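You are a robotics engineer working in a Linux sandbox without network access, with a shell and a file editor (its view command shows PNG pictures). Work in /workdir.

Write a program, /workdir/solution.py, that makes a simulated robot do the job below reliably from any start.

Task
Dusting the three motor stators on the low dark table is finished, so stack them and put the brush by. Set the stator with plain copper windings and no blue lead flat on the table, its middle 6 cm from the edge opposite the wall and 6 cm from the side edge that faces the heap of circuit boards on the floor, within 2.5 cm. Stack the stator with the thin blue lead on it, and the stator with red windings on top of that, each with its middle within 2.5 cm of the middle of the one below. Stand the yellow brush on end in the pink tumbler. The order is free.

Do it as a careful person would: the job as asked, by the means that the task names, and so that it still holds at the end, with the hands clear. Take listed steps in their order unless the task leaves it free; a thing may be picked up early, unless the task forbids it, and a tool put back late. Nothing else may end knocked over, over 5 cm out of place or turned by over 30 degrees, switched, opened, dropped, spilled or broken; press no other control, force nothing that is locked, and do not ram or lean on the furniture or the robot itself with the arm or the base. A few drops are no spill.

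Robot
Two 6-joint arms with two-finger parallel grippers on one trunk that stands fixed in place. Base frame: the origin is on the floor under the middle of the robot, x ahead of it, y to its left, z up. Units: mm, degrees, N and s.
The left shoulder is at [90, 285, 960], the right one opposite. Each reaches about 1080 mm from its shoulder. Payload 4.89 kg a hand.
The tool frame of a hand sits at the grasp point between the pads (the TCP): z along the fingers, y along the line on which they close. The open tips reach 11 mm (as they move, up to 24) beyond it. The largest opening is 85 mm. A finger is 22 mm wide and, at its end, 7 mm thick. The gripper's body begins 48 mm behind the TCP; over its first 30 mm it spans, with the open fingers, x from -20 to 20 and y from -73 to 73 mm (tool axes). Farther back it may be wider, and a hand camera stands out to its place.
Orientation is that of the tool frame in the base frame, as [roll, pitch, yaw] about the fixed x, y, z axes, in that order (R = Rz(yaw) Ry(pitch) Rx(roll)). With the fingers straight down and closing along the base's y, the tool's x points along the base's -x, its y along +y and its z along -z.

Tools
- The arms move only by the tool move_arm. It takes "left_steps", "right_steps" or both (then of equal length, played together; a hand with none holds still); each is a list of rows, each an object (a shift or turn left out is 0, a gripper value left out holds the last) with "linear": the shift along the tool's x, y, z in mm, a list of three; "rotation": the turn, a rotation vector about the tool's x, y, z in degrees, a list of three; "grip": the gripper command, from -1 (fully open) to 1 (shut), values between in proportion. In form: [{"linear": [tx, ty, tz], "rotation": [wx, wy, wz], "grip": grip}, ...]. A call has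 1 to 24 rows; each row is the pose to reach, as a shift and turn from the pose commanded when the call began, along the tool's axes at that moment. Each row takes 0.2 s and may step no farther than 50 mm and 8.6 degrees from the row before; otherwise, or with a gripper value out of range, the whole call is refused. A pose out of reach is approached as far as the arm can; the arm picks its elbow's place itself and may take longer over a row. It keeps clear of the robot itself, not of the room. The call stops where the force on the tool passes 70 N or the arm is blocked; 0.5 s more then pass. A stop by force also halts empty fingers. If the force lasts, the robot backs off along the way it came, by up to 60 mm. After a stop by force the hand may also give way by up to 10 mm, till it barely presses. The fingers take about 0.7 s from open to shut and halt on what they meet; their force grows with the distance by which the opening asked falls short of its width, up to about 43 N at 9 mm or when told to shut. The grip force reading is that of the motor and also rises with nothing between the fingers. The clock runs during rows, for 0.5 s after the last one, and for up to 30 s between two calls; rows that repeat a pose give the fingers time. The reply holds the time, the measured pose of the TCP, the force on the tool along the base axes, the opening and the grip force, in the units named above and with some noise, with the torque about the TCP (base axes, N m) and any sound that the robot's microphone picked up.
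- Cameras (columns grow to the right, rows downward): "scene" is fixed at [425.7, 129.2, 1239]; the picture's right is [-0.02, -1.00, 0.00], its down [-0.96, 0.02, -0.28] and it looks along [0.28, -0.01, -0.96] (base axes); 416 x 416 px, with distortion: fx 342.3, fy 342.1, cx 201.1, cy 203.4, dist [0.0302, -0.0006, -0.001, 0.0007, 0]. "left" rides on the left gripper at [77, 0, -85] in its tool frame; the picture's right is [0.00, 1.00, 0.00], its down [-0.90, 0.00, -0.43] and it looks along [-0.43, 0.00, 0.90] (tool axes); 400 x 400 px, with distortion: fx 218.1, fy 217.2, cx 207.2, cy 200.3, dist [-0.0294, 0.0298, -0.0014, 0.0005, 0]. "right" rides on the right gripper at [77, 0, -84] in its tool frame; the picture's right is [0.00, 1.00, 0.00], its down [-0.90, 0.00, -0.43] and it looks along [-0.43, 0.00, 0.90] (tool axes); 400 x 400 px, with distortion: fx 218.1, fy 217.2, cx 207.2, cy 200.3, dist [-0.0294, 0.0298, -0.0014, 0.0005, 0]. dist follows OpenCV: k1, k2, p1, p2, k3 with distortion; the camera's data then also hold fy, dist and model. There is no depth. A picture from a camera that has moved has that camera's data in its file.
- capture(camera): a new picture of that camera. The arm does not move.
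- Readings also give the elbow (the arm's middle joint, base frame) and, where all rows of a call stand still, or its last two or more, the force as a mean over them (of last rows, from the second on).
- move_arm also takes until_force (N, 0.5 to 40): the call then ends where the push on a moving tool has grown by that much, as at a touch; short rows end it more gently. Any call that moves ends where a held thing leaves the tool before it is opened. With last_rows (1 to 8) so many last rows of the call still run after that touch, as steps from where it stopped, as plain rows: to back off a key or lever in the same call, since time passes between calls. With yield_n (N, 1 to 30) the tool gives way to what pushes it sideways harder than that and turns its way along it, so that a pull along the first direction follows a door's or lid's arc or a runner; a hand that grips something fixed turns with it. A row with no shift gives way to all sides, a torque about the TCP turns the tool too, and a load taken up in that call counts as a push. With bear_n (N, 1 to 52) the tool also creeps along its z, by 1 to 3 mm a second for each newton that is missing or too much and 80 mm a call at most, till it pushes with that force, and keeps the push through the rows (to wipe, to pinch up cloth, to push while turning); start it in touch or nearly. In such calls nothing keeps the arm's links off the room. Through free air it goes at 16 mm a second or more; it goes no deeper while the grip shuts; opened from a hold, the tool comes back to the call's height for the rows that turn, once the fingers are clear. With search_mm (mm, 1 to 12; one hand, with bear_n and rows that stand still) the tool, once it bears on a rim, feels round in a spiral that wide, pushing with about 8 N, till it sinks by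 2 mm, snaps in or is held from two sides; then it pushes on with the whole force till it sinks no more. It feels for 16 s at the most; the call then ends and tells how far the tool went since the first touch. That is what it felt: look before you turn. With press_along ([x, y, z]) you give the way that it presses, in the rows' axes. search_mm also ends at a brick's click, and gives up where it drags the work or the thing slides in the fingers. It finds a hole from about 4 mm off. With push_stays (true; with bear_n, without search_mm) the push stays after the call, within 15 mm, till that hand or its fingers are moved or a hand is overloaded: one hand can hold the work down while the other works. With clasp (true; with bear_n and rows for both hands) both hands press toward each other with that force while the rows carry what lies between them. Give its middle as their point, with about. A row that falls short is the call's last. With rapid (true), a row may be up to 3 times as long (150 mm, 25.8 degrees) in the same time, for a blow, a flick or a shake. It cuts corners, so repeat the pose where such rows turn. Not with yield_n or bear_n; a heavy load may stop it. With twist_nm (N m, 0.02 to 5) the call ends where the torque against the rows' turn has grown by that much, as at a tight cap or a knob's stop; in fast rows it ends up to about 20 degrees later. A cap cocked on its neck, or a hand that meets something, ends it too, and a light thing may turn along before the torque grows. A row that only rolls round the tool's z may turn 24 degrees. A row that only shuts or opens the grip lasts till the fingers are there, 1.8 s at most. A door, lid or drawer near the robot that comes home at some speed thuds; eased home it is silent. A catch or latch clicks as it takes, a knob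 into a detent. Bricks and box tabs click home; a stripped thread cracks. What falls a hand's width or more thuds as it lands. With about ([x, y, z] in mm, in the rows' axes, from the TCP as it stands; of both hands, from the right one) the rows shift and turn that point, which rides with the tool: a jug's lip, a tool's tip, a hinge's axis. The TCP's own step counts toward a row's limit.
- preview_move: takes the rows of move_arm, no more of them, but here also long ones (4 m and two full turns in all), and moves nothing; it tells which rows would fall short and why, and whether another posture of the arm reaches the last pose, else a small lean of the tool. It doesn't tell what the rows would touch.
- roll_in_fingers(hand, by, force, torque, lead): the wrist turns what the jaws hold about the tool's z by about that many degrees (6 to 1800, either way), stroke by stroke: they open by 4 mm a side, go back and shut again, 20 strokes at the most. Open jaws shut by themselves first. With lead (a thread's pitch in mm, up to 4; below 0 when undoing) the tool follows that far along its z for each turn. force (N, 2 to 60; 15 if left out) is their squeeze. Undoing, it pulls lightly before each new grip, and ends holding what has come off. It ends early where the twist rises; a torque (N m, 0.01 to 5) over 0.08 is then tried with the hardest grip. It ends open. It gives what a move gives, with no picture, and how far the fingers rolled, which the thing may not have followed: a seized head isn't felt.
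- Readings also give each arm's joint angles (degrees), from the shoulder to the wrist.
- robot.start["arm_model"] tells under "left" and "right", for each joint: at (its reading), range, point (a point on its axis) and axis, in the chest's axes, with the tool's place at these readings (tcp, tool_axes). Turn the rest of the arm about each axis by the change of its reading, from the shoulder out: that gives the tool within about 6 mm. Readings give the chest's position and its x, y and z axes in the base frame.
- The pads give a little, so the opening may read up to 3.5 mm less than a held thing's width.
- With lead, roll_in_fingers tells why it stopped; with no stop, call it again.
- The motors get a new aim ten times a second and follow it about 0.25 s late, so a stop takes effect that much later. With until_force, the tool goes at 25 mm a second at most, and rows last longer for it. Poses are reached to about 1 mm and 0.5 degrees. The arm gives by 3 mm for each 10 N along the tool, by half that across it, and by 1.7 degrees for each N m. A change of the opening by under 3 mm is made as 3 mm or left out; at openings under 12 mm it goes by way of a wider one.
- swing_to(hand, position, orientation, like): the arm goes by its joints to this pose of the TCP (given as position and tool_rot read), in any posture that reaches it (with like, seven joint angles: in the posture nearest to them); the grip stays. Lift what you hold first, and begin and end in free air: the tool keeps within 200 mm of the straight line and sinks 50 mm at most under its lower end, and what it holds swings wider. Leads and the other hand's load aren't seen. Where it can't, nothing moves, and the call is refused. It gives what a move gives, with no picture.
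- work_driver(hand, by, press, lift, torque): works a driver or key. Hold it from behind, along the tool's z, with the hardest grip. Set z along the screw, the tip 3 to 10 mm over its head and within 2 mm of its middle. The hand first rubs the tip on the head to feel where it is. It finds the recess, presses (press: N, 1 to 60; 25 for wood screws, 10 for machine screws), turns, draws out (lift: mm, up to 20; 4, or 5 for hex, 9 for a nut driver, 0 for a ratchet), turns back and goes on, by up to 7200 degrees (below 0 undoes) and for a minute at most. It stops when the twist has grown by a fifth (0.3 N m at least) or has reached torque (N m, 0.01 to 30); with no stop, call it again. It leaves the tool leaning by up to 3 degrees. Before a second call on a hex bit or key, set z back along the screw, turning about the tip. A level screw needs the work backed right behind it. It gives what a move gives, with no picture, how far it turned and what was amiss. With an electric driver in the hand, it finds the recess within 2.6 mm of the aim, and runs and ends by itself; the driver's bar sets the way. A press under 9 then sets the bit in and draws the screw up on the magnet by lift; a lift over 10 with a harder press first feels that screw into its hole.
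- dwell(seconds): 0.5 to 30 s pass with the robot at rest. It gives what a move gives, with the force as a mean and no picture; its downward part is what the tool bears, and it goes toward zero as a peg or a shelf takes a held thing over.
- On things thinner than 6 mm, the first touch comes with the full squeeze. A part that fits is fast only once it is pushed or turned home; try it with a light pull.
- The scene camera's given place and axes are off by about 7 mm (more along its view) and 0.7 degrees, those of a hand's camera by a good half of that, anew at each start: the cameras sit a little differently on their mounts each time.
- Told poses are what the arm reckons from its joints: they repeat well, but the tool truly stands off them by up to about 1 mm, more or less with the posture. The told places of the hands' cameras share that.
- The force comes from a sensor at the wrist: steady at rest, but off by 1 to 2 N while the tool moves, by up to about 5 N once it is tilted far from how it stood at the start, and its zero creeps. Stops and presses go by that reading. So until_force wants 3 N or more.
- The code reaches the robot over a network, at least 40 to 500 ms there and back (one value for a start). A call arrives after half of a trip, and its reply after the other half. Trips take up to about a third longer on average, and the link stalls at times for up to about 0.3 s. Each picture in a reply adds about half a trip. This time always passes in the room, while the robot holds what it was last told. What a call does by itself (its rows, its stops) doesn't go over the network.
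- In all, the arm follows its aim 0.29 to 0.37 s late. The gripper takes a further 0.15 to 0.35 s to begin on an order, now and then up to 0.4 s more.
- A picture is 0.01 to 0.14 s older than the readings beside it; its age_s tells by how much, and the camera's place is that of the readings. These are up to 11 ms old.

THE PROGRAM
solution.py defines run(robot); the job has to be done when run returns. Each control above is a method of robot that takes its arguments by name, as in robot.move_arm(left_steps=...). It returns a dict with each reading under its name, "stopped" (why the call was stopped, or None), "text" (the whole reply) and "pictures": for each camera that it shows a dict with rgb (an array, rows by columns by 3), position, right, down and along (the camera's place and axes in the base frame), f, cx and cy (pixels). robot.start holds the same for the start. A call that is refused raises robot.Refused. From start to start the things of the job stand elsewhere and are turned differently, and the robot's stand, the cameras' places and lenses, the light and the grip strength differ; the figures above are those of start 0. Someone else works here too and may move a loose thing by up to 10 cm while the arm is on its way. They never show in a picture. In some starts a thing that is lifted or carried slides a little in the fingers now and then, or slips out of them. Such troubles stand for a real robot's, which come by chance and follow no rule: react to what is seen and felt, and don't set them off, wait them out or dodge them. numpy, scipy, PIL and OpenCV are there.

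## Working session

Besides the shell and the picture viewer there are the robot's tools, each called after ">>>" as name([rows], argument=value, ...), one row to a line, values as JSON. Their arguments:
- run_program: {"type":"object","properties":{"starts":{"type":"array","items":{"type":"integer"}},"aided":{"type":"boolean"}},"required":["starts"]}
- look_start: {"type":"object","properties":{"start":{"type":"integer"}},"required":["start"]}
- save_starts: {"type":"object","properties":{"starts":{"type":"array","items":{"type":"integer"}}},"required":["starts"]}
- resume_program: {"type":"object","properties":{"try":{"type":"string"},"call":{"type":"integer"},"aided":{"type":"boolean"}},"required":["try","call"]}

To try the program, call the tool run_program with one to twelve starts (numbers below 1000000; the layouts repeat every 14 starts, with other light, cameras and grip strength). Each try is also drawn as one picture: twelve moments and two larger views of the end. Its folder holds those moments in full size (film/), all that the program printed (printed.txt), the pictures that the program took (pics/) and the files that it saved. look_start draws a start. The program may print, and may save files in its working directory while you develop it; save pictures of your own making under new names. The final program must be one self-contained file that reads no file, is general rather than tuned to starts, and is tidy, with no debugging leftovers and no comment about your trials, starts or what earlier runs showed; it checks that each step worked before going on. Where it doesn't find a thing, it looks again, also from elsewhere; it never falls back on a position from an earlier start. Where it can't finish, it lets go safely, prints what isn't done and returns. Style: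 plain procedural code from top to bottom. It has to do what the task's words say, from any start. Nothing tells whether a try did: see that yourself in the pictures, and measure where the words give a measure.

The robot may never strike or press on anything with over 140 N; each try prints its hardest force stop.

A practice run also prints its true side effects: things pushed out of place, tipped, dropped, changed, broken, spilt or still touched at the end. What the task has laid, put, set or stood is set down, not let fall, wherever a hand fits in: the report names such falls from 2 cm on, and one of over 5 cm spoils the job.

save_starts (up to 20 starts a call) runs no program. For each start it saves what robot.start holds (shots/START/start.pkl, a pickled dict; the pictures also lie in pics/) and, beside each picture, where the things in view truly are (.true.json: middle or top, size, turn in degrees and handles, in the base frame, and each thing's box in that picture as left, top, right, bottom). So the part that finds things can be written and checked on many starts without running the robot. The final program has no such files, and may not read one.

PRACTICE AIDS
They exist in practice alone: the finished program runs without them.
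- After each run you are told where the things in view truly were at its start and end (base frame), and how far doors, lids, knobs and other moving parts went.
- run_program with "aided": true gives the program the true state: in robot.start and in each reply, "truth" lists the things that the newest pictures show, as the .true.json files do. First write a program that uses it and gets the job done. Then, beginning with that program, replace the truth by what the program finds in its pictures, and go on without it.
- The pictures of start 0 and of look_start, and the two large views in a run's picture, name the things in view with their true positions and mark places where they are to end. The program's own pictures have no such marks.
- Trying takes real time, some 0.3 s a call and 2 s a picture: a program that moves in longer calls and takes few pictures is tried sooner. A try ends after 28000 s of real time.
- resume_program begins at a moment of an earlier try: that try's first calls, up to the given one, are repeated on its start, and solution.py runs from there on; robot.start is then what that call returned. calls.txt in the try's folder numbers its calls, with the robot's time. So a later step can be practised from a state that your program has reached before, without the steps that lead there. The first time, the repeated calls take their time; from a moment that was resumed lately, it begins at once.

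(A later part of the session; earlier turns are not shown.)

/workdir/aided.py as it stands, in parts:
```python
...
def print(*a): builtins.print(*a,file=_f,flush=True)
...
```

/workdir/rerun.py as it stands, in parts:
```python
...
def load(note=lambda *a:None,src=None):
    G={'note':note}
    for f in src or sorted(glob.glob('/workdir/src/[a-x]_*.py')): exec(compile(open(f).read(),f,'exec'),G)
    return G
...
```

```bash
cd /workdir && cat src/c_pic.py src/d_find.py src/e_look.py
```

```text
# ---------------------------------------------------------------- pictures

def project(pic, points):
    """The pixels at which a picture shows points in the room."""
    d = (np.asarray(points, float) - pic["at"]) @ pic["axes"]
    depth = np.maximum(d[..., 2], 1.0)
    x, y = np.clip(d[..., 0] / depth, -3, 3), np.clip(d[..., 1] / depth, -3, 3)
    k1, k2, p1, p2, k3 = pic["dist"]
    r2 = np.minimum(x * x + y * y, 3.0)
    g = 1 + r2 * (k1 + r2 * (k2 + r2 * k3))
    u = pic["f"] * (x * g + 2 * p1 * x * y + p2 * (r2 + 2 * x * x)) + pic["cx"]
    v = pic["fy"] * (y * g + p1 * (r2 + 2 * y * y) + 2 * p2 * x * y) + pic["cy"]
    return np.stack([u, v], -1).astype(np.float32)


def sight_lines(pic, pixels):
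    """Unit rays through the pixels, in the camera's own axes."""
    lens = np.array([[pic["f"], 0, pic["cx"]], [0, pic["fy"], pic["cy"]], [0, 0, 1]])
    flat = cv2.undistortPoints(np.array(pixels, float).reshape(-1, 1, 2), lens, np.array(pic["dist"], float))[:, 0]
    rays = np.column_stack([flat, np.ones(len(flat))])
    return rays / np.linalg.norm(rays, axis=1, keepdims=True)


def sample(pic, layer, points):
    """A layer of the picture at a two-dimensional array of points in the room."""
    pixels = project(pic, points)
    return cv2.remap(pic[layer], pixels[..., 0], pixels[..., 1], cv2.INTER_LINEAR)


def blend(pics, layer, points):
    """The layer's mean over the pictures that show each point, and how many do."""
    seen = [sample(pic, "seen", points) for pic in pics]
    total = sum(sample(pic, layer, points) * weight for pic, weight in zip(pics, seen))
    return total / np.maximum(sum(seen), 0.01), sum(seen)


def mean_at(pics, layer, points, unseen=0.0):
    """The layer's mean over all points and pictures; where none of them is in sight, the value unseen."""
    value, count = blend(pics, layer, points)
    return float((value * count).sum() + unseen) / float(count.sum() + 1)


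def blur(image, sigma):
    return cv2.GaussianBlur(image, (0, 0), sigma)


def shrink(mask, size):
    return cv2.erode(mask, np.ones((size, size), np.uint8))


def place_camera(pic, mount):
    """Put the camera's told place and axes right by the shift and turn (tool axes) that it has on its mount."""
    told = np.array([pic["right"], pic["down"], pic["along"]], float).T
    tool = pic["tool"][1]
    return dict(pic, at=pic["position"] + tool @ mount[:3], axes=turn_by(tool @ np.radians(mount[3:])) @ told)


def prepare(job, camera, raw):
    """A picture with its camera's place, its logarithm and a mask of what the gripper leaves in sight."""
    tool = pose_of(job, camera) if camera in SIDE else (np.zeros(3), np.eye(3))
    pic = place_camera(dict(raw, tool=tool), job["mount"].get(camera, np.zeros(6)))
    pic["log"] = np.log(raw["rgb"].astype(np.float32) + 8)
    seen = np.ones(raw["rgb"].shape[:2], np.uint8)
    if camera in SIDE:
        for part in gripper_parts(gap_of(job, camera)):
            corners = project(pic, tool[0] + part @ tool[1].T).astype(np.int32)
            cv2.fillConvexPoly(seen, cv2.convexHull(corners), 0)
    pic["seen"] = cv2.erode(seen, np.ones((5, 5), np.uint8), borderValue=0).astype(np.float32)
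    return pic


def table_colour(pics, table):
    grid = plane_grid(table["centre"], table["yaw"], TABLE_SIDE / 2 - 10, 5)
    return np.median(np.concatenate([sample(pic, "log", grid)[sample(pic, "seen", grid) > 0.9] for pic in pics]), 0)


def add_colours(pic, reference):
    """The picture with layers that tell how much each pixel looks like a material, against the table's colour."""
    log = pic["log"] - reference
    light, red, amber = log.mean(2), blur(log[..., 0] - log[..., 1], 0.6), blur(log[..., 1] - log[..., 2], 0.6)
    return dict(pic, light=light, red=red, amber=amber,
                copper=ramp(red, 0.08, 0.18) * ramp(amber, 0.03, 0.1) * ramp(amber - red, 0.4, 0.25),
                yellow=ramp(amber - red, 0.3, 0.55) * ramp(red, -0.2, -0.1),
                brush=ramp(amber - red, 0.14, 0.3) * ramp(red, -0.25, -0.15),
                blue=ramp(amber, -0.2, -0.35),
                green=ramp(red, -0.3, -0.45) * ramp(amber, -0.1, 0.0),
                pink=ramp(np.hypot(red - 0.02, amber), 0.1, 0.05) * ramp(light, -0.7, -0.3),
                unlike=np.maximum(ramp(np.hypot(red + 0.02, amber), 0.08, 0.14), ramp(np.abs(light - 0.1), 0.4, 0.6)))


def capture(job, hand):
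    pic = prepare(job, hand, job["robot"].capture(camera=hand)["pictures"][hand])
    return add_colours(pic, job["colour"][hand]) if hand in job["colour"] else pic


# ---------------------------------------------------------------- the table and the cameras' mounts

def fit_table(pics, centre, yaws, span, cell):
    """The square of the table's size, within span of the centre, with a dark inside and the clearest four edges."""
    side, fits = int(round(TABLE_SIDE / cell)), []
    inner = slice(side // 2, -side // 2)
    for yaw in yaws:
        grid = plane_grid(centre, yaw, TABLE_SIDE / 2 + span, cell)
        across, along, dark, count = 0, 0, 0, 0.3
        for pic in pics:
            seen, image = shrink(sample(pic, "seen", grid), 7), sample(pic, "log", grid)
            light = image.mean(2, keepdims=True)
            image = blur(cv2.medianBlur(light + 3 * (image - light), 5), 1.0)
            gx, gy = (np.linalg.norm(np.gradient(image, axis=a), axis=2) for a in (0, 1))
            across = across + seen * np.tanh(np.maximum(gx - 2 * gy, 0) * 6)
            along = along + seen * np.tanh(np.maximum(gy - 2 * gx, 0) * 6)
            dark = dark + seen * (light[..., 0] < np.log(125))
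            count = count + seen
        across = np.sqrt(np.abs(cv2.blur(across / count, (side, 1))[:, inner]))
        along = np.sqrt(np.abs(cv2.blur(along / count, (1, side))[inner]))
        dark = cv2.blur(dark / count, (side, side))[inner, inner]
        score = (across[side:] + across[:-side] + along[:, side:] + along[:, :-side]) / 4 + 0.5 * dark
        i, j = np.unravel_index(score.argmax(), score.shape)
        fits.append({"score": score[i, j], "yaw": yaw, "centre": grid[inner, inner][i, j]})
    return max(fits, key=lambda fit: fit["score"])


def shared_features(pics):
    """For each two pictures, the rays to the features that both show."""
    sift, features, pairs = cv2.SIFT_create(contrastThreshold=0.02), {}, []
    for i, pic in enumerate(pics):
        grey = np.uint8(np.clip((pic["log"].mean(2) - 2.5) * 82, 0, 255))
        points, marks = sift.detectAndCompute(grey, shrink(np.uint8(pic["seen"]), 15))
        if len(points) > 9:
            features[i] = sight_lines(pic, cv2.KeyPoint_convert(points) - 0.25), marks
    for i, j in itertools.combinations(features, 2):
        matches = cv2.BFMatcher().knnMatch(features[i][1], features[j][1], k=2)
        good = [m for m, second in matches if m.distance < 0.75 * second.distance]
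        pairs.append((i, features[i][0][[m.queryIdx for m in good]], j, features[j][0][[m.trainIdx for m in good]]))
    return pairs


def ray_misses(a, rays_a, b, rays_b):
    """By how many pixels matched rays of two cameras miss each other."""
    rays_a, rays_b, base = rays_a @ a["axes"].T, rays_b @ b["axes"].T, unit(b["at"] - a["at"])
    across_a, across_b = np.cross(base, rays_a), np.cross(base, rays_b)
    return a["f"] * (across_a * rays_b).sum(1) / np.sqrt((across_a ** 2 + across_b ** 2).sum(1) + 1e-9)


def mounted(pics, x, depth):
    """The pictures with the camera shifted by x[:2] and by depth along the tool's axes, and turned by x[2:]."""
    return [place_camera(pic, np.insert(x, 2, depth)) for pic in pics]


def mount_misses(x, depth, pics, pairs, tolerance):
    """What speaks against a mount: the rays that miss each other, and its distance from the told one."""
    cameras = mounted(pics, x, depth)
    misses = [np.tanh(ray_misses(cameras[i], a, cameras[j], b) / tolerance) for i, a, j, b in pairs]
    return np.concatenate(misses + [x / (8, 8, 1, 1, 1)])


def calibrate(pics, table):
    """How a hand's camera sits on its mount, and the table as that camera then sees it.

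    Rays to shared features have to meet, and the table's outline has to come out at its size.
    """
    pairs, x, depth = shared_features(pics), np.zeros(5), 0.0
    coarse_to_fine = ((5.0, range(-16, 17, 4), (-3, -1.5, 0, 1.5, 3)),
                      (2.0, range(-4, 5, 2), (-0.7, 0, 0.7)),
                      (0.8, (-1, 0, 1), (-0.3, 0, 0.3)))
    for tolerance, shifts, turns in coarse_to_fine:
        x = least_squares(mount_misses, x, args=(depth, pics, pairs, tolerance)).x
        yaws = table["yaw"] + np.array(turns)
        fits = [fit_table(mounted(pics, x, depth + shift), table["centre"], yaws, 50, 2) for shift in shifts]
        best = np.argmax([fit["score"] for fit in fits])
        table, depth = fits[best], depth + shifts[best]
    return np.insert(x, 2, depth), table


def heap_side(pics, table):
    """1 if the green circuit boards lie on the floor to the table's left, -1 if to its right, 0 if none are seen."""
    green = {}
    for side in (1, -1):
        floor = at_height(table["centre"] + side * 550 * heading(table["yaw"] + 90), 20)
        green[side] = blend(pics, "green", plane_grid(floor, table["yaw"], 330, 10))[0].mean()
    return max(green, key=green.get) if abs(green[1] - green[-1]) > 0.005 else 0


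def clutter_map(pics, table):
    """The points of the table, on a grid of 2 mm, that look unlike the bare top in every picture."""
    grid = plane_grid(table["centre"] + 10 * UP, table["yaw"], TABLE_SIDE / 2, 2)
    unlike = np.min([np.maximum(sample(pic, "unlike", grid), 1 - sample(pic, "seen", grid)) for pic in pics], 0)
    return grid[cv2.morphologyEx(unlike, cv2.MORPH_OPEN, np.ones((2, 2), np.uint8)) > 0.5]


# ---------------------------------------------------------------- finding the stators

def climb(score, start, step):
    """The nearby maximum of a score, and its value."""
    options = {"initial_simplex": np.vstack([start, start + step * np.eye(len(start))]), "xatol": 0.2, "fatol": 1e-3}
    result = minimize(lambda x: -score(x), start, method="Nelder-Mead", options=options)
    return result.x, -result.fun


def ring_kernel(inner, outer, cell, half):
    """A filter that takes the mean between two radii."""
    radius = np.linalg.norm(plane_grid(np.zeros(3), 0, half, cell), axis=2)
    ring = np.float32((radius >= inner) & (radius <= outer))
    return ring / ring.sum()


def ring_score(pics, centre, radius):
    """How well a level ring of windings with this outer radius fits the pictures."""
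    return (mean_at(pics, "copper", circles(centre, radius - np.arange(1, 9, 2)))
            - mean_at(pics, "copper", circles(centre, radius + np.arange(1, 9, 2)), 0.5))


def find_rings(pics, centre, half, heights):
    """Centres of the rings of windings that the pictures agree on, the clearest first."""
    inside, outside = ring_kernel(16, 26, 3, 42), ring_kernel(33, 42, 3, 42)
    needed, scores = min(len(pics), 2), []
    for z in heights:
        copper, count = blend(pics, "copper", plane_grid(at_height(centre, z), 0, half + 42, 3))
        agreed = copper ** 2 * ramp(count, needed - 1, needed)
        scores.append((cv2.filter2D(agreed, -1, inside) - cv2.filter2D(copper, -1, outside))[14:-14, 14:-14])
    scores, grid, rings = np.array(scores), plane_grid(centre, 0, half, 3), []
    while scores.max() > 0.3 and len(rings) < 8:
        k, i, j = np.unravel_index(scores.argmax(), scores.shape)
        rings.append(at_height(grid[i, j], heights[k]))
        scores[:, apart(grid, grid[i, j]) < 45] = 0
    return rings


def mismatch(ring, kind):
    """How unlike a stator of this kind a ring is: by its size, its hue and the blue lead beside it."""
    size = (ring["radius"] - STATORS[kind]["radius"]) / 1.5
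    hue = (ring["redness"] - STATORS[kind]["redness"]) / 0.04
    return size ** 2 + hue ** 2 - (3 * ramp(ring["blueness"], 0.0005, 0.003) if kind == "blue" else 0)


def find_stators(pics, table):
    """The stators whose upper windings are in sight, by kind. A stator's foot is the height of its underside."""
    rings = []
    for guess in find_rings(pics, table["centre"], TABLE_SIDE / 2, TABLE_HEIGHT + np.arange(26, 150, 6)):
        x, score = climb(lambda x: ring_score(pics, x[:3], x[3]), np.append(guess, 28.0), 3.0)
        centre, radius = x[:3], x[3]
        if score > 0.4 and 23 < radius < 35 and all(apart(centre, ring["centre"]) > 40 for ring in rings):
            band, round_about = circles(centre, (17, 20, 23)), circles(centre + 3 * UP, np.arange(30, 56, 3), 90)
            rings.append({"centre": centre, "radius": radius, "score": score,
                          "redness": mean_at(pics, "red", band) - mean_at(pics, "amber", band),
                          "blueness": blend(pics, "blue", round_about)[0].mean()})
    rings = sorted(rings, key=lambda ring: -ring["score"])[:len(STATORS)]
    kinds = min(itertools.permutations(STATORS, len(rings)), key=lambda kinds: sum(map(mismatch, rings, kinds)))
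    return {kind: dict(ring, kind=kind, foot=max(ring["centre"][2] - STATORS[kind]["ring"], TABLE_HEIGHT))
            for ring, kind in zip(rings, kinds)}


def follow_ring(pic, kind, expected, half):
    """The ring of a stator near where it is expected, at the expected height; None if none is there."""
    z, radius = expected[2], STATORS[kind]["radius"]
    guesses = find_rings([pic], expected, half, [z])
    if not guesses:
        return None
    x, score = climb(lambda x: ring_score([pic], at_height(x, z), radius), guesses[0][:2], 3.0)
    return at_height(x, z) if score > 0.4 else None


def slide_ring(pic, kind, start, shifts):
    """Which of the shifts from start puts a held stator's ring where the picture shows it, and how well it fits."""
    scores = [ring_score([pic], start + shift, STATORS[kind]["radius"]) for shift in shifts]
    return shifts[np.argmax(scores)], max(scores)


def fit_core(pics, centre, reach):
    """The yaw of the core's flats and how sure it is, from the four dark bolt holes that lie reach from its middle."""
    cell = 0.75
    grid, holes, count = plane_grid(centre, 0, 64 * cell, cell), 0, 0.01
    for pic in pics:
        light, seen = blur(sample(pic, "light", grid), 1.7), shrink(sample(pic, "seen", grid), 9)
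        around = [np.roll(light, np.rint(4.6 * heading(a)[:2]).astype(int), (0, 1)) for a in range(0, 360, 45)]
        spot = np.minimum.reduce([around[k] + around[k + 4] for k in range(4)]) / 2 - light
        bare = 1 - blur(sample(pic, "copper", grid), 1.5)
        holes, count = holes + seen * bare * np.tanh(np.maximum(spot, 0) * 6), count + seen
    holes, fits = np.sqrt(blur(holes / count, 1.0) + 0.01), {}
    for yaw in range(0, 90, 2):
        corners = np.rint(64 + reach / cell * heading(yaw + 45 + np.arange(4) * 90)[:, :2]).astype(int)
        fits[yaw] = np.mean([holes[i - 7:i + 8, j - 7:j + 8] for i, j in corners], 0).max()
    best = max(fits, key=fits.get)
    return best, fits[best] - max(fit for yaw, fit in fits.items() if abs((yaw - best + 45) % 90 - 45) > 16)


# ---------------------------------------------------------------- finding the tumbler and the brush

def find_tumbler(pics, centre, half):
    """The middle of the tumbler's rim at the height of centre, and its score: a round edge about a pink inside."""
    cell, margin = 2, 21
    grid = plane_grid(centre, 0, half + margin * cell, cell)
    edges, pink, count = 0, 0, 0.3
    for pic in pics:
        seen, slope = shrink(sample(pic, "seen", grid) * (1 - sample(pic, "brush", grid)), 3), 0
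        for layer, weight in (("light", 1), ("red", 9), ("amber", 9)):
            gx, gy = np.gradient(blur(sample(pic, layer, grid), 1 / cell), cell)
            slope = slope + weight * (gx + 1j * gy) ** 2
        edges = edges + seen * slope / (np.abs(slope) + 0.02 ** 2)
        pink, count = pink + seen * sample(pic, "pink", grid), count + seen
    offsets = plane_grid(np.zeros(3), 0, margin * cell, cell)
    rim = ring_kernel(TUMBLER_RADIUS - 3.5, TUMBLER_RADIUS + 1.5, cell, margin * cell)
    rim = rim * np.exp(2j * np.arctan2(offsets[..., 1], offsets[..., 0]))
    inside = ring_kernel(0, TUMBLER_RADIUS - 5, cell, margin * cell)
    roundness = sum(cv2.filter2D(part(edges / count), -1, part(rim)) for part in (np.real, np.imag))
    pinkness = ramp(cv2.filter2D(pink, -1, inside) / cv2.filter2D(count, -1, inside), 0.1, 0.4)
    score = (roundness * pinkness)[margin:-margin, margin:-margin]
    i, j = np.unravel_index(score.argmax(), score.shape)
    return grid[i + margin, j + margin], score[i, j]


def brush_line(x):
    """The tail and the long axis of a brush that lies with its middle at x[:3], the yaw x[3] and the rise x[4]."""
    along = heading(x[3]) * np.cos(np.radians(x[4])) + UP * np.sin(np.radians(x[4]))
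    return x[:3] - along * BRUSH_LENGTH / 2, along


def brush_strips(x, lies, stations, shares, extras):
    """Lines of points along a lying brush, each off its axis by a share of its half width and an extra distance."""
    tail, along = brush_line(x)
    across = np.outer(shares, np.interp(stations, *BRUSH_OUTLINES[lies])) + np.reshape(extras, (-1, 1))
    return tail + stations[:, None] * along + across[..., None] * heading(x[3] + 90)


def brush_score(pics, x, lies):
    """How well the outline of a lying brush, and the ends of its yellow part, fit the pictures."""
    whole, middle = np.arange(18.0, BRUSH_LENGTH, 3), (-0.7, 0, 0.7)
    inside = mean_at(pics, "brush", brush_strips(x, lies, whole, (-1, 0, 1), (1.5, 0, -1.5)))
    beside = mean_at(pics, "brush", brush_strips(x, lies, whole, (-1, -1, 1, 1), (-5, -2, 2, 5)))
    beyond = mean_at(pics, "brush", brush_strips(x, lies, BRUSH_LENGTH + np.arange(2.0, 9, 3), middle, 0))
    yellow = mean_at(pics, "yellow", brush_strips(x, lies, np.r_[17:32, 113:128], middle, 0))
    not_yellow = mean_at(pics, "yellow", brush_strips(x, lies, np.r_[1:16, 129:144], middle, 0))
    return (2 * (inside - 0.9 * beside - 0.1 * beyond) + (yellow - not_yellow)) / 3


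def find_lying_brush(pics, table):
    """The best fit of the brush to the yellow patches on the table, on other things or across the tumbler."""
    fits = [{"score": 0.0}]
    for height in (7, 35, TUMBLER_HEIGHT + 5):
        grid = plane_grid(table["centre"] + height * UP, table["yaw"], TABLE_SIDE / 2 + 100, 2)
        yellow, count = blend(pics, "yellow", grid)
        _, labels, stats, _ = cv2.connectedComponentsWithStats(np.uint8((yellow > 0.55) & (count > 1.5)))
        areas = stats[:, cv2.CC_STAT_AREA]
        for label in [k for k in np.argsort(-areas)[1:3] if areas[k] > 100]:
            middle = grid[labels == label].mean(0)
            yaw = bearing(np.linalg.svd(grid[labels == label] - middle, full_matrices=False)[2][0])
            for way, lies in itertools.product((yaw, yaw + 180), BRUSH_OUTLINES):
                x, score = climb(lambda x: brush_score(pics, x, lies), np.append(middle, (way, 0)), 5.0)
                fits.append({"x": x, "lies": lies, "score": score})
    return max(fits, key=lambda fit: fit["score"])


def find_standing_brush(pics, rim):
    """The top of the line out of the tumbler's mouth that looks most like the brush's handle, and its score."""
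    places = plane_grid(np.zeros(3), 0, 30, 3).reshape(-1, 3)
    places = places[np.linalg.norm(places, axis=1) <= 30]
    lines = rim + np.array([np.vstack([places * (1 + spread * rise) for spread in (0, 0.008, 0.016)]) + rise * UP
                            for rise in range(6, 40, 4)])
    shown, count = blend(pics, "brush", lines)
    scores = (shown ** 2 * ramp(count, 1, 2)).mean(0)
    return lines[-1, scores >= 0.9 * scores.max()].mean(0), scores.max()


def held_line(held):
    """The held brush's tail and long axis in the tool frame.

    held is where it is gripped, from the tail; how far that is beyond the TCP; and its angle from the tool's z.
    """
    along = rot("y", held[2]) @ UP
    return held[1] * UP - held[0] * along, along


def held_misses(held, expected, outline, eye, seen, edge):
    """What speaks against a way of holding the brush: the angles at which its marks are seen, and the expected way."""
    (tail, along), stations = held_line(held), (16, 130, BRUSH_LENGTH)
    marks = tail + np.outer(stations, along) + np.outer(np.interp(stations, *outline), np.cross((0, 1, 0), along)) - eye
    angles = np.minimum(np.degrees(np.arctan2(marks[:, 0], marks[:, 2])), edge)
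    return np.append((angles - seen) / (0.7, 0.5, 0.8), (held - expected) / (6, 2.5, 20))


def fit_held_brush(pic, expected, gap):
    """How the brush sits in the fingers, from both ends of its yellow part and its tip; None if that is unclear."""
    p, R = pic["tool"]
    eye, angles, ends = (pic["at"] - p) @ R, np.arange(-65, 20, 0.2), {}
    fan = [(eye[0], y, eye[2]) + 110 * heading(angles)[:, [1, 2, 0]] for y in np.linspace(-4.5, 4.5, 7)]
    fan = p + np.array(fan) @ R.T
    for layer in ("brush", "yellow"):
        total = np.cumsum(np.percentile(sample(pic, layer, fan), 65, axis=0) - 0.4)
        first, last = divmod(np.triu(total - total[:, None]).argmax(), len(total))
        ends[layer] = angles[first], angles[last]
    seen = ends["brush"][0], ends["yellow"][1], ends["brush"][1]
    picture_edge = angles[project(pic, fan[3])[:, 1] >= 0].max()
    side_view = BRUSH_OUTLINES["flat" if gap < BRUSH_WIDTH else "on edge"]
    fit = least_squares(held_misses, expected, args=(expected, side_view, eye, seen, picture_edge))
    note("held", fit.x, fit.cost)
    return fit.x if fit.cost < 12 else None


def goes_into_tumbler(pic, rim):
    """Whether the held brush is seen in the tumbler's mouth and ends at its near lip, instead of passing in front."""
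    p, R = pic["tool"]
    middle = at_height(rim + ((p - rim) @ R[:, 1]) * R[:, 1], rim[2])
    toward_camera = heading(bearing(R[:, 1]) - 90) * np.sign(np.cross(R[:, 1], UP) @ (pic["at"] - rim))
    mouth, beyond = (sample(pic, "brush", middle + np.outer(TUMBLER_RADIUS + spots, toward_camera)[None]).mean()
                     for spots in (np.arange(-30, -5), np.arange(5, 15)))
    note("hidden", mouth, beyond)
    return mouth > 0.3 > beyond

# ---------------------------------------------------------------- looking round

def viewpoint(job, hand, eye, target, yaw):
    """A pose that shows the target clear of the fingers, from the eye or as near it as the arm and the wall allow."""
    points, back = hand_points(FULL_GAP), unit(at_height(shoulder(hand), eye[2]) - eye)
    for pull in range(0, 600, 10):
        place = eye + pull * back
        R = turn_by(swing(-UP, unit(target - place))) @ downward(yaw, -12)
        pose = place - R @ CAMERA_ON_TOOL, R
        if slack(hand, pose) > 20 and clearance(job, pose, points, []) > 25:
            break
    return pose


def survey(job, hand, centre, skew=0.0):
    """Pictures of the table from all round and, to tell how the camera sits, two from side by side."""
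    take_turn(job, hand)
    ahead = facing(hand, centre)
    around = [(yaw, -115 * heading(yaw) + 410 * UP) for yaw in ahead + skew + np.array([-125, -45, 45, 125])]
    abreast = [(ahead, side * 130 * heading(ahead + 90) - 60 * heading(ahead) + 320 * UP) for side in (1, -1)]
    views = around[:2] + abreast + around[2:]
    if posture(hand, pose_of(job, hand))[2] < 0:
        views.reverse()
    pics = []
    for yaw, eye in views:
        target = at_height(centre + 0.45 * eye, centre[2])
        travel(job, hand, viewpoint(job, hand, centre + eye, target, yaw), FULL_GAP)
        pics.append(capture(job, hand))
    return pics


def locate_table(job):
    """Find the table roughly within the arms' reach: in the first pictures, or else in those of both hands."""
    middle_of_reach, yaws = np.array([700.0, 0.0, TABLE_HEIGHT]), range(-20, 21, 4)
    pics = [prepare(job, camera, raw) for camera, raw in job["robot"].start["pictures"].items()]
    job["table"] = fit_table(pics, middle_of_reach, yaws, 400, 5)
    if job["table"]["score"] <= 0.75:
        over = job["table"]["centre"] + 100 * UP
        pics = survey(job, "right", over) + survey(job, "left", over)
        job["table"] = fit_table(pics, middle_of_reach, yaws, 400, 5)


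def set_up_camera(job, hand):
    """Measure a hand camera's mount and colour cast, and the table. Returns its pictures, or None without a table."""
    for skew in (0, 20, -20):
        pics = survey(job, hand, job["table"]["centre"], skew)
        mount, table = calibrate(pics, job["table"])
        if table["score"] > 0.85:
            job["table"], job["mount"][hand], job["colour"][hand] = table, mount, table_colour(pics, table)
            return [add_colours(place_camera(pic, mount), job["colour"][hand]) for pic in pics]
    return None


def find_goal(job, pics):
    """Where the stack goes: in the table's corner away from the wall and toward the heap. None without a heap."""
    table, side = job["table"], heap_side(pics, job["table"])
    for hand in SIDE:
        side = side or heap_side(survey(job, hand, table["centre"] + 100 * UP, 20), table)
    corner = side * heading(table["yaw"] + 90) - heading(table["yaw"])
    return table["centre"] + (TABLE_SIDE / 2 - FROM_EDGES) * corner if side else None


def read_scene(job, pics):
    """What the pictures of a survey show; None stands for a thing that they don't."""
    table = job["table"]
    rim, rim_score = find_tumbler(pics, table["centre"] + TUMBLER_HEIGHT * UP, TABLE_SIDE / 2)
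    standing, standing_score = find_standing_brush(pics, rim)
    lying = find_lying_brush(pics, table)
    note("scene", rim, rim_score, standing_score, lying.get("x", np.zeros(5)), lying["score"], lying.get("lies"), [(k, s["centre"], s["radius"], s["score"], s["redness"], s["blueness"] * 100) for k, s in find_stators(pics, table).items()], standing)
    return {"stators": find_stators(pics, table),
            "clutter": clutter_map(pics, table),
            "rim": rim if rim_score > 0.35 else None,
            "standing brush": standing if rim_score > 0.35 and standing_score > 0.7 else None,
            "lying brush": lying if lying["score"] > 0.55 else None}


def inspect_stator(job, stator):
    """Look at a stator from close by for its exact place, the yaw of its flats and its lead. None if it has gone."""
    size, centre, pics = STATORS[stator["kind"]], stator["centre"], []
    hand = "left" if slack("left", (centre + 160 * UP, downward(facing("left", centre)))) > -20 else "right"
    take_turn(job, hand)
    for turn in (60, -60, 0):
        side = facing(hand, centre) + turn
        travel(job, hand, viewpoint(job, hand, centre - 50 * heading(side) + 220 * UP, centre, side))
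        pics.append(capture(job, hand))
        if len(pics) < 2:
            continue
        centre, score = climb(lambda x: ring_score(pics, x, size["radius"]), stator["centre"], 3.0)
        if score < 0.45:
            return None
        foot = centre[2] - size["ring"]
        foot = foot if foot > TABLE_HEIGHT + 9 else TABLE_HEIGHT
        yaw, sureness = fit_core(pics, at_height(centre, foot + size["core"]), size["bolts"])
        note("inspect", stator["kind"], centre, score, foot, yaw, sureness)
        if sureness > 0.1:
            break
    round_about = circles(centre + 6 * UP, np.arange(30, 58, 2), 120)
    lead = round_about[(blend(pics, "blue", round_about)[0] > 0.3) & (stator["kind"] == "blue")]
    return dict(stator, centre=at_height(centre, foot + size["ring"]), foot=foot, yaw=yaw, lead=lead)
```

```bash
cd /workdir && ls runs | tail -30; ls runs/030_start1; cat runs/030_start1/notes.txt | cut -c1-220; cat rerun.py; cat src/hook_plain.txt; cat src/hook_drop.txt; cat src/hook_cyc2.txt
```

```text
023_start214
023_start215
023_start216
023_start217
023_start218
023_start219
023_start220
023_start223
024_start211
025_start211
026_start211
027_start0
027_start111
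027_start115
027_start211
028_start211
029_start0
029_start111
029_start115
029_start211
029_start5
029_start9
030_start0
030_start1
030_start2
030_start3
030_start4
030_start5
030_start6
030_start9
calls.txt
film
film.png
log.pkl
notes.txt
pics
printed.txt
solution.py
scene [866.0 -31.0 398.0] 0.75 0.00 [542.6 133.3 305.9 11.6 0.1] 0.82 flat ((red [725.3 221.6 333.0] 28.3 0.80 0.20 0.00) (copper [630.2 19.0 343.3] 30.8 0.79 0.04 0.06) (blue [738.7 15.5 338.1] 27.2 0.68 0.02 0.41)) [82
brush plan left 36.4 [32.0 7.0 50.0] -34.2 8 [82.5 -29.0 0.0]
brush hover [4.2 -0.3 0.0] 0.85
scene [866.0 -31.0 398.0] 0.75 0.00 [625.8 98.0 305.5 11.2 0.6] 0.81 flat ((red [725.3 221.8 333.2] 28.4 0.81 0.20 0.00) (copper [629.5 18.1 342.0] 31.0 0.77 0.04 0.05) (blue [738.9 16.0 339.3] 26.9 0.67 0.03 0.45)) [880
brush plan left 83.8 [32.0 28.0 55.0] -19.2 8 [-2.9 14.7 0.0]
brush hover [2.9 0.0 -0.0] 0.86
scene [866.0 -31.0 398.0] 0.75 0.00 [705.5 66.2 306.5 81.1 1.6] 0.76 flat ((red [725.3 221.9 332.9] 28.4 0.81 0.20 0.00) (copper [630.2 18.8 343.4] 30.5 0.76 0.04 0.08) (blue [738.9 16.0 339.3] 26.9 0.63 0.02 0.41)) [848
scene [866.0 -31.0 398.0] 0.76 0.00 [705.5 66.1 306.8 81.1 1.6] 0.76 flat ((red [725.6 221.5 332.6] 28.5 0.81 0.20 0.00) (copper [629.5 17.8 342.4] 30.6 0.76 0.04 0.07) (blue [738.7 15.3 338.4] 27.1 0.64 0.02 0.46)) [822
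scene [866.0 -31.0 398.0] 0.75 0.00 [705.7 66.3 306.9 81.2 1.1] 0.76 flat ((red [725.6 221.9 333.0] 28.3 0.81 0.20 0.00) (copper [630.5 19.0 344.1] 30.6 0.75 0.04 0.06) (blue [739.0 15.8 339.3] 26.9 0.63 0.02 0.44)) [880
scene [866.0 -31.0 398.0] 0.75 0.00 [705.8 66.6 307.5 81.1 1.2] 0.75 flat ((red [725.7 221.8 332.3] 28.5 0.80 0.20 0.00) (copper [629.5 17.3 341.7] 30.7 0.76 0.04 0.06) (blue [738.9 15.5 338.2] 27.1 0.64 0.02 0.42)) [822
scene [866.0 -31.0 398.0] 0.75 0.00 [705.7 66.2 307.0 81.3 0.8] 0.77 flat ((red [725.6 221.7 332.4] 28.5 0.80 0.20 0.00) (copper [629.2 17.3 341.6] 30.7 0.75 0.04 0.05) (blue [738.8 15.5 338.3] 27.2 0.63 0.02 0.46)) [822
"""Runs the current source against a logged run (replies in order); returns hooked arguments."""
import pickle,glob,types,numpy as np,sys
def load(note=lambda *a:None,src=None):
    G={'note':note}
    for f in src or sorted(glob.glob('/workdir/src/[a-x]_*.py')): exec(compile(open(f).read(),f,'exec'),G)
    return G
class Refused(Exception): pass
class Diverged(BaseException): pass
def fake(log,strict=True):
    it=iter(enumerate(log)); next(it)
    def wrap(name):
        def call(**kw):
            try: i,(n,k,r)=next(it)
            except StopIteration: raise Diverged('log ended')
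            if n!=name or set(k)!=set(kw): raise Diverged((i,n,name))
            if strict and n!='capture':
                for h in('left_steps','right_steps'):
                    if h in k:
                        if len(k[h])!=len(kw[h]): raise Diverged((i,'rows',len(k[h]),len(kw[h])))
                        a,b=k[h][-1],kw[h][-1]
                        if any(np.abs(np.array(a[x])-b[x]).max()>0.5 for x in a): raise Diverged((i,a,b))
            if 'refused' in r: raise Refused(r['refused'])
            return r
        return call
    return types.SimpleNamespace(start=log[0][2],Refused=Refused,left=it,**{n:wrap(n) for n in("move_arm","capture","preview_move","dwell","swing_to")})
if __name__=='__main__':
    for d in sys.argv[1:]:
        G=load(); out=[]
        pt,pb=G['plan_transfer'],G['plan_brush']
        strip=lambda job:{k:v for k,v in job.items() if k not in('robot','reading')}
        def a(job,scene,stator,target): out.append(pickle.dumps(('stator',strip(job),scene,stator,target))); return pt(job,scene,stator,target)
        def b(job,scene): out.append(pickle.dumps(('brush',strip(job),scene))); return pb(job,scene)
        G['plan_transfer'],G['plan_brush']=a,b
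        try: G['run'](fake(pickle.load(open(d+'/log.pkl','rb')))); print(d,'ok',len(out))
        except Diverged as e: print(d,'diverged',e,len(out))
        pickle.dump([pickle.loads(o) for o in out],open(d+'/plans.pkl','wb'))


# ---- development recorder
import pickle as _pickle, types as _types
_inner_run = run


def run(robot):
    log = [("start", {}, robot.start)]

    def wrap(name):
        def call(**kw):
            try:
                out = getattr(robot, name)(**kw)
            except robot.Refused as e:
                log.append((name, kw, {"refused": str(e)}))
                raise
            log.append((name, kw, out))
            return out
        return call
    proxy = _types.SimpleNamespace(start=robot.start, Refused=robot.Refused,
                                   **{n: wrap(n) for n in ("move_arm", "capture", "preview_move", "dwell", "swing_to")})
    try:
        _inner_run(proxy)
    finally:
        _pickle.dump(log, open("log.pkl", "wb"))
        open("notes.txt", "w").write("\n".join(_NOTES) + "\n")


_NOTES = []


def _fmt(x):
    if isinstance(x, (float, np.floating)): return "%.2f" % x if abs(x) < 10 else "%.1f" % x
    if isinstance(x, np.ndarray): return "[" + " ".join("%.1f" % v for v in x.ravel()) + "]"
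    if isinstance(x, (list, tuple)): return "(" + " ".join(map(_fmt, x)) + ")"
    return str(x)[:60]


def note(*a):
    _NOTES.append(" ".join(map(_fmt, a)))

_carry2 = carry
def carry(job, hand, width, poses, raised_by=0.0):
    ok = _carry2(job, hand, width, poses, raised_by)
    _S["k"] = _S.get("k", -1) + 1
    c = job["table"]["centre"]; t = job["robot"].start["truth"]
    key = [round(x["centre"][0] + x["centre"][1]) for x in t if x["name"] == "copper stator"][0]
    if ok and _S["k"] == @K@[key]:
        set_gap(job, hand, 30); _S["line"].append("DROP%d" % _S["k"]); set_gap(job, hand, 0)
        return holds(job, hand, width)
    return ok

N_CYCLES = @N@
_real_insert, _real_carry, _real_stand, _real_grasp = insert_brush, carry, stand_brush, grasp_brush
_S = {"n": 0, "line": []}
def _tb(job):
    t = [t for t in job["reading"].get("truth", []) or [] if t["name"] == "yellow brush"]
    return t[0] if t else None
def carry(job, hand, width, poses, raised_by=0.0):
    for pose in poses:
        ok = _real_carry(job, hand, width, [pose], raised_by)
        t = _tb(job)
        if t and width == BRUSH_WIDTH:
            p, R = pose_of(job, hand); d = (np.array(t["centre"]) - p) @ R
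            _S["line"].append("%d" % round(np.degrees(np.arctan2(d[0], d[2] - _S["depth"]))) + ("" if ok else "!%s!" % (job["reading"]["stopped"] or "gap")[:60]))
        if not ok: return False
    return True
def grasp_brush(job, plan, lies):
    _S["depth"] = plan["held"][1]; c = plan["course"]
    _S["line"].append("%s held %s shift %s:" % (plan["hand"][0], plan["held"].round(), (c[2][0] - c[0][0]).round()))
    return _real_grasp(job, plan, lies)
def insert_brush(job, scene, hand, held):
    _S["n"] += 1; _S["line"].append("/")
    if _S["n"] >= N_CYCLES: return _real_insert(job, scene, hand, held)
    plan = plan_insertion(job, scene, hand, held, scene["rim"])
    carry(job, hand, BRUSH_WIDTH, [plan["looks"][0]])
    f = fit_held_brush(capture(job, hand), held, gap_of(job, hand))
    _S["line"].append("fit %s /" % (f if f is None else f.round()))
    return False, held if f is None else f
def stand_brush(job, scene):
    _real_stand(job, scene)
    t = _tb(job)
    print(" ".join(_S["line"]), "->", t and (np.array(t["centre"]) - at_height(job["table"]["centre"], 300)).round()); _S["line"] = []
def stack_next(*a): raise KeyError("end")
```

View /workdir/runs/030_start1/film.png

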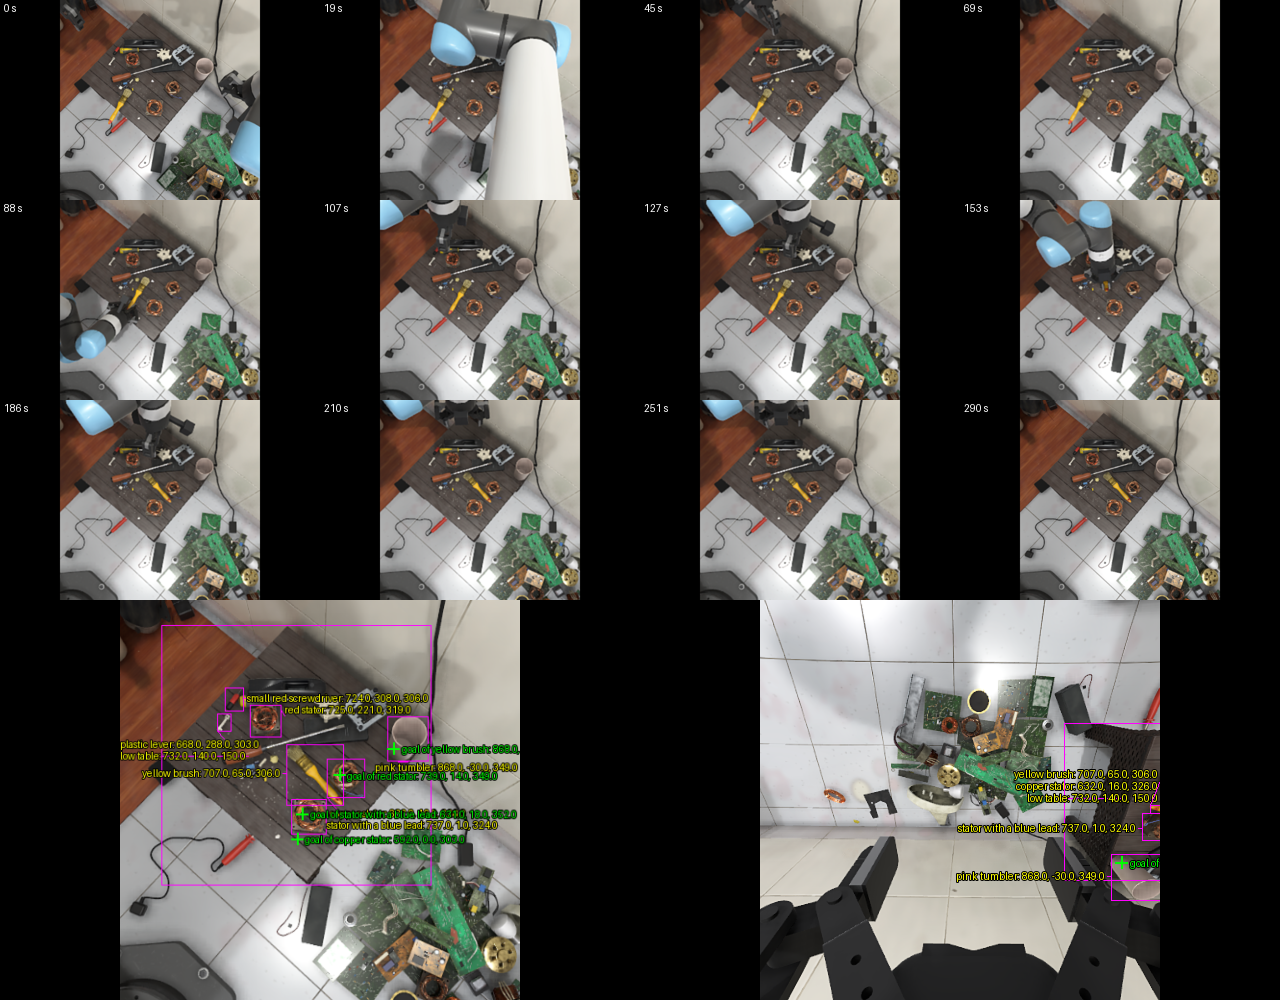

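```bash
cd /workdir && cat runs/030_start1/printed.txt | cut -c1-400; cat runs/030_start5/notes.txt | cut -c1-200; cat runs/030_start5/printed.txt | cut -c1-400; ls runs/030_start1/film runs/030_start1/pics | head -80
```

```text
l held [32.  7. 50.] shift [ 83. -29.   0.]: 49 49 49 DROP2 -> [-103.  -43.    5.]
l held [32. 28. 55.] shift [-3. 15.  0.]: 55 55 55 55 55 55 25!stopped in row 5 (left hand): the held thing left the tool; ! -> [-23. -76.   6.]
 -> [-23. -76.   6.]
 -> [-23. -76.   6.]
 -> [-23. -76.   6.]
 -> [-23. -76.   6.]
Not done: the copper stator is not in its place in the stack
Not done: the blue stator is not in its place in the stack
Not done: the red stator is not in its place in the stack
Not done: the brush does not stand in the tumbler
Not done: the job was broken off (KeyError('end'))
scene [822.0 -20.0 398.0] 0.74 0.00 [492.6 131.1 305.5 12.0 0.4] 0.81 flat ((red [675.6 221.3 333.2] 28.4 0.79 0.21 0.00) (copper [565.5 -16.7 342.2] 30.7 0.74 0.05 0.00) (blue [690.3 15.2 339.4] 27.1
brush plan left 20.2 [32.0 7.0 55.0] -20.0 8 [82.7 -28.4 0.0]
brush hover [2.8 1.8 -0.0] 0.85
scene [822.0 -20.0 398.0] 0.74 0.00 [742.6 86.9 318.9 165.8 -8.7] 0.73 flat ((red [675.6 221.1 333.3] 28.4 0.80 0.21 0.00) (copper [565.3 -15.9 342.5] 31.0 0.75 0.05 0.00) (blue [690.5 15.3 339.2] 26.
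scene [822.0 -20.0 398.0] 0.73 0.00 [742.6 86.7 318.7 165.5 -8.5] 0.73 flat ((red [675.5 221.1 332.7] 28.5 0.79 0.20 0.00) (copper [566.0 -15.4 344.3] 30.9 0.74 0.05 0.00) (blue [690.5 15.0 338.7] 27.
scene [820.0 -20.0 398.0] 0.74 0.00 [742.3 86.9 318.8 165.7 -8.8] 0.73 flat ((red [675.7 221.2 332.3] 28.5 0.79 0.20 0.00) (copper [565.5 -16.8 342.3] 30.6 0.75 0.05 0.00) (blue [690.6 15.0 339.1] 27.
scene [822.0 -20.0 398.0] 0.74 0.00 [742.7 86.9 318.6 165.7 -8.8] 0.73 flat ((red [675.7 221.3 332.8] 28.5 0.79 0.20 0.00) (copper [566.0 -15.4 344.5] 30.7 0.74 0.05 0.00) (blue [690.5 14.8 338.5] 27.
scene [822.0 -20.0 398.0] 0.73 0.00 [742.1 86.8 319.0 165.6 -9.1] 0.73 flat ((red [675.6 221.0 332.7] 28.4 0.80 0.21 0.00) (copper [565.3 -16.1 342.6] 30.7 0.74 0.05 0.00) (blue [690.4 15.0 338.9] 27.
scene [820.0 -20.0 398.0] 0.74 0.00 [742.2 86.9 318.8 165.6 -9.1] 0.73 flat ((red [675.6 221.2 332.4] 28.6 0.80 0.21 0.00) (copper [565.0 -17.0 340.9] 30.8 0.74 0.05 0.00) (blue [690.5 14.8 338.7] 27.
l held [32.  7. 55.] shift [ 83. -28.   0.]: 54 55 55 54 54 54 55 55 54 55 DROP9 -> [ 63. -53.  16.]
 -> [ 63. -53.  16.]
 -> [ 63. -53.  16.]
 -> [ 63. -53.  16.]
 -> [ 63. -53.  16.]
 -> [ 63. -53.  16.]
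Not done: the copper stator is not in its place in the stack
Not done: the blue stator is not in its place in the stack
Not done: the red stator is not in its place in the stack
Not done: the brush does not stand in the tumbler
Not done: the job was broken off (KeyError('end'))
runs/030_start1/film:
00_0s.png
01_19s.png
02_45s.png
03_69s.png
04_88s.png
05_107s.png
06_127s.png
07_153s.png
08_186s.png
09_210s.png
10_251s.png
11_290s.png

runs/030_start1/pics:
000_left.json
000_left.png
000_right.json
000_right.png
000_scene.json
000_scene.png
004_right.json
004_right.png
006_right.json
006_right.png
009_right.json
009_right.png
011_right.json
011_right.png
014_right.json
014_right.png
016_right.json
016_right.png
020_left.json
020_left.png
023_left.json
023_left.png
026_left.json
026_left.png
028_left.json
028_left.png
031_left.json
031_left.png
033_left.json
033_left.png
041_left.json
041_left.png
057_left.json
057_left.png
060_left.json
060_left.png
062_left.json
062_left.png
064_left.json
064_left.png
067_left.json
067_left.png
070_left.json
070_left.png
077_left.json
077_left.png
092_left.json
092_left.png
095_left.json
095_left.png
097_left.json
097_left.png
099_left.json
099_left.png
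101_left.json
101_left.png
104_left.json
104_left.png
107_left.json
107_left.png
109_left.json
109_left.png
111_left.json
111_left.png
113_left.json
```

```bash
cd /workdir && cat > q1.py <<'E'
import pickle,sys,numpy as np
log=pickle.load(open(sys.argv[1]+'/log.pkl','rb'))
for i in range(int(sys.argv[2]),int(sys.argv[3])):
    n,k,r=log[i]
    if 'left_position' not in r: print(i,n,r.get('text','')[:100]); continue
    t=[t for t in r.get('truth',[]) or [] if t['name']=='yellow brush']
    print(i,n,len(k.get('left_steps',[])),np.round(r['left_position']),np.round(r['left_tool_rot']),'F',np.round(r['left_contact_force'],1),'gap',r['left_finger_gap'],r['left_finger_force'],r.get('stopped'),t and np.round(t[0]['centre']), [l for l in r['text'].split('\n') if 'sound' in l])
E
python3 q1.py runs/030_start1 76 92
```

```text
76 capture taken
77 move_arm 6 [713.  33. 531.] [168.  -6. 170.] F [0.4 0.5 0.1] gap 85.1 0.1 None [707.  65. 306.] []
78 capture taken
79 move_arm 7 [695. 118. 621.] [ 180.   -4. -148.] F [ 0.2 -0.2  0. ] gap 85.1 0.1 None [707.  65. 306.] []
80 capture taken
81 move_arm 11 [746. 101. 621.] [-180.   -3.  -68.] F [-0.2  0.1  0. ] gap 85.1 0.1 None [707.  65. 306.] []
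82 capture taken
83 move_arm 2 [747. 102. 621.] [180.  -3. -68.] F [0.1 0.  0.2] gap 85.1 0.1 None [707.  65. 306.] []
84 capture taken
85 move_arm 11 [693. 117. 621.] [-180.   -3. -148.] F [ 0.7  0.2 -0.2] gap 85.1 0.1 None [707.  65. 306.] []
86 capture taken
87 move_arm 7 [713.  33. 529.] [167.  -6. 169.] F [-0.2  0.2 -0.2] gap 85.1 0.0 None [707.  65. 306.] []
88 capture taken
89 move_arm 6 [761. 246. 529.] [-167.   -6.  165.] F [0.6 0.  0.4] gap 85.1 0.1 None [707.  65. 306.] []
90 capture taken
91 move_arm 7 [708. 177. 621.] [-180.   -3.  122.] F [ 1.2  0.5 -0.6] gap 85.1 0.0 None [707.  65. 306.] []
```

```bash
cd /workdir && python3 q1.py runs/030_start1 52 76; sed -n 1,5p runs/030_start1/calls.txt | cut -c1-200
```

```text
52 capture taken
53 move_arm 11 [747. 101. 621.] [-180.   -3.  -67.] F [ 0.3  0.9 -0.2] gap 85.1 0.0 None [627.  98. 305.] []
54 capture taken
55 preview_move every row is in reach
56 move_arm 22 [634.  92. 559.] [160.   8. 119.] F [0.6 0.7 0.5] gap 40.3 0.0 None [627.  98. 305.] []
57 move_arm 15 [563.  86. 520.] [180. -35.  11.] F [ 1.1  1.5 -0.3] gap 40.3 0.1 None [627.  98. 305.] []
58 move_arm 5 [563.  86. 373.] [180. -35.  11.] F [ 0.9  0.5 -0.1] gap 40.3 0.1 None [627.  98. 305.] []
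59 capture taken
60 move_arm 13 [563.  86. 328.] [-180.  -35.   11.] F [0.9 0.3 0.6] gap 40.3 0.1 None [627.  98. 305.] []
61 move_arm 2 [563.  86. 328.] [-180.  -35.   11.] F [0.9 0.  0.6] gap 15.6 20.1 None [627.  98. 305.] []
62 move_arm 2 [562.  85. 350.] [-180.  -35.   11.] F [ 0.9  1.  -0.2] gap 15.6 20.1 None [627.  97. 327.] []
63 move_arm 2 [561. 100. 350.] [-180.  -35.   11.] F [0.4 0.6 0.2] gap 15.6 19.3 None [625. 112. 327.] []
64 move_arm 2 [560. 100. 349.] [-180.  -35.   11.] F [0.6 1.  0.5] gap 15.6 20.1 None [624. 112. 326.] []
65 move_arm 4 [576. 104. 398.] [180. -15.  11.] F [ 0.6 -0.1 -0.8] gap 15.6 20.0 None [629. 113. 354.] []
66 move_arm 4 [612.  98. 438.] [180.   5.  18.] F [-0.4  0.1 -0.6] gap 15.6 19.5 None [645. 108. 378.] []
67 move_arm 6 [659.  80. 458.] [-180.   20.   49.] F [0.6 0.2 0.1] gap 15.6 19.2 None [671.  93. 391.] []
68 move_arm 6 [691.  86. 466.] [179.  27.  78.] F [1.3 0.  0.8] gap 0.0 15.2 stopped in row 5 (left hand): the held thing left the tool; the commanded pose is now the measured one [707.  65. 306.] []
69 move_arm 2 [691.  86. 466.] [179.  27.  78.] F [0.5 0.  0.2] gap 39.9 0.1 None [707.  65. 306.] []
70 move_arm 4 [690.  86. 520.] [179.  27.  78.] F [ 0.8 -0.2 -0.3] gap 39.9 0.1 None [707.  65. 306.] []
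71 move_arm 7 [762. 170. 622.] [-180.   -3.   42.] F [ 0.2 -0.1  0.1] gap 85.1 0.2 None [707.  65. 306.] []
72 capture taken
73 move_arm 12 [706. 177. 620.] [-180.   -3.  122.] F [ 1.1 -0.2 -0.3] gap 85.1 0.1 None [707.  65. 306.] []
74 capture taken
75 move_arm 7 [761. 246. 530.] [-168.   -6.  166.] F [ 0.5 -0.7  0.3] gap 85.1 0.1 None [707.  65. 306.] []
1 2.1 s move_arm
2 5.6 s move_arm
3 5.9 s capture
4 9.3 s move_arm
5 9.6 s capture
```

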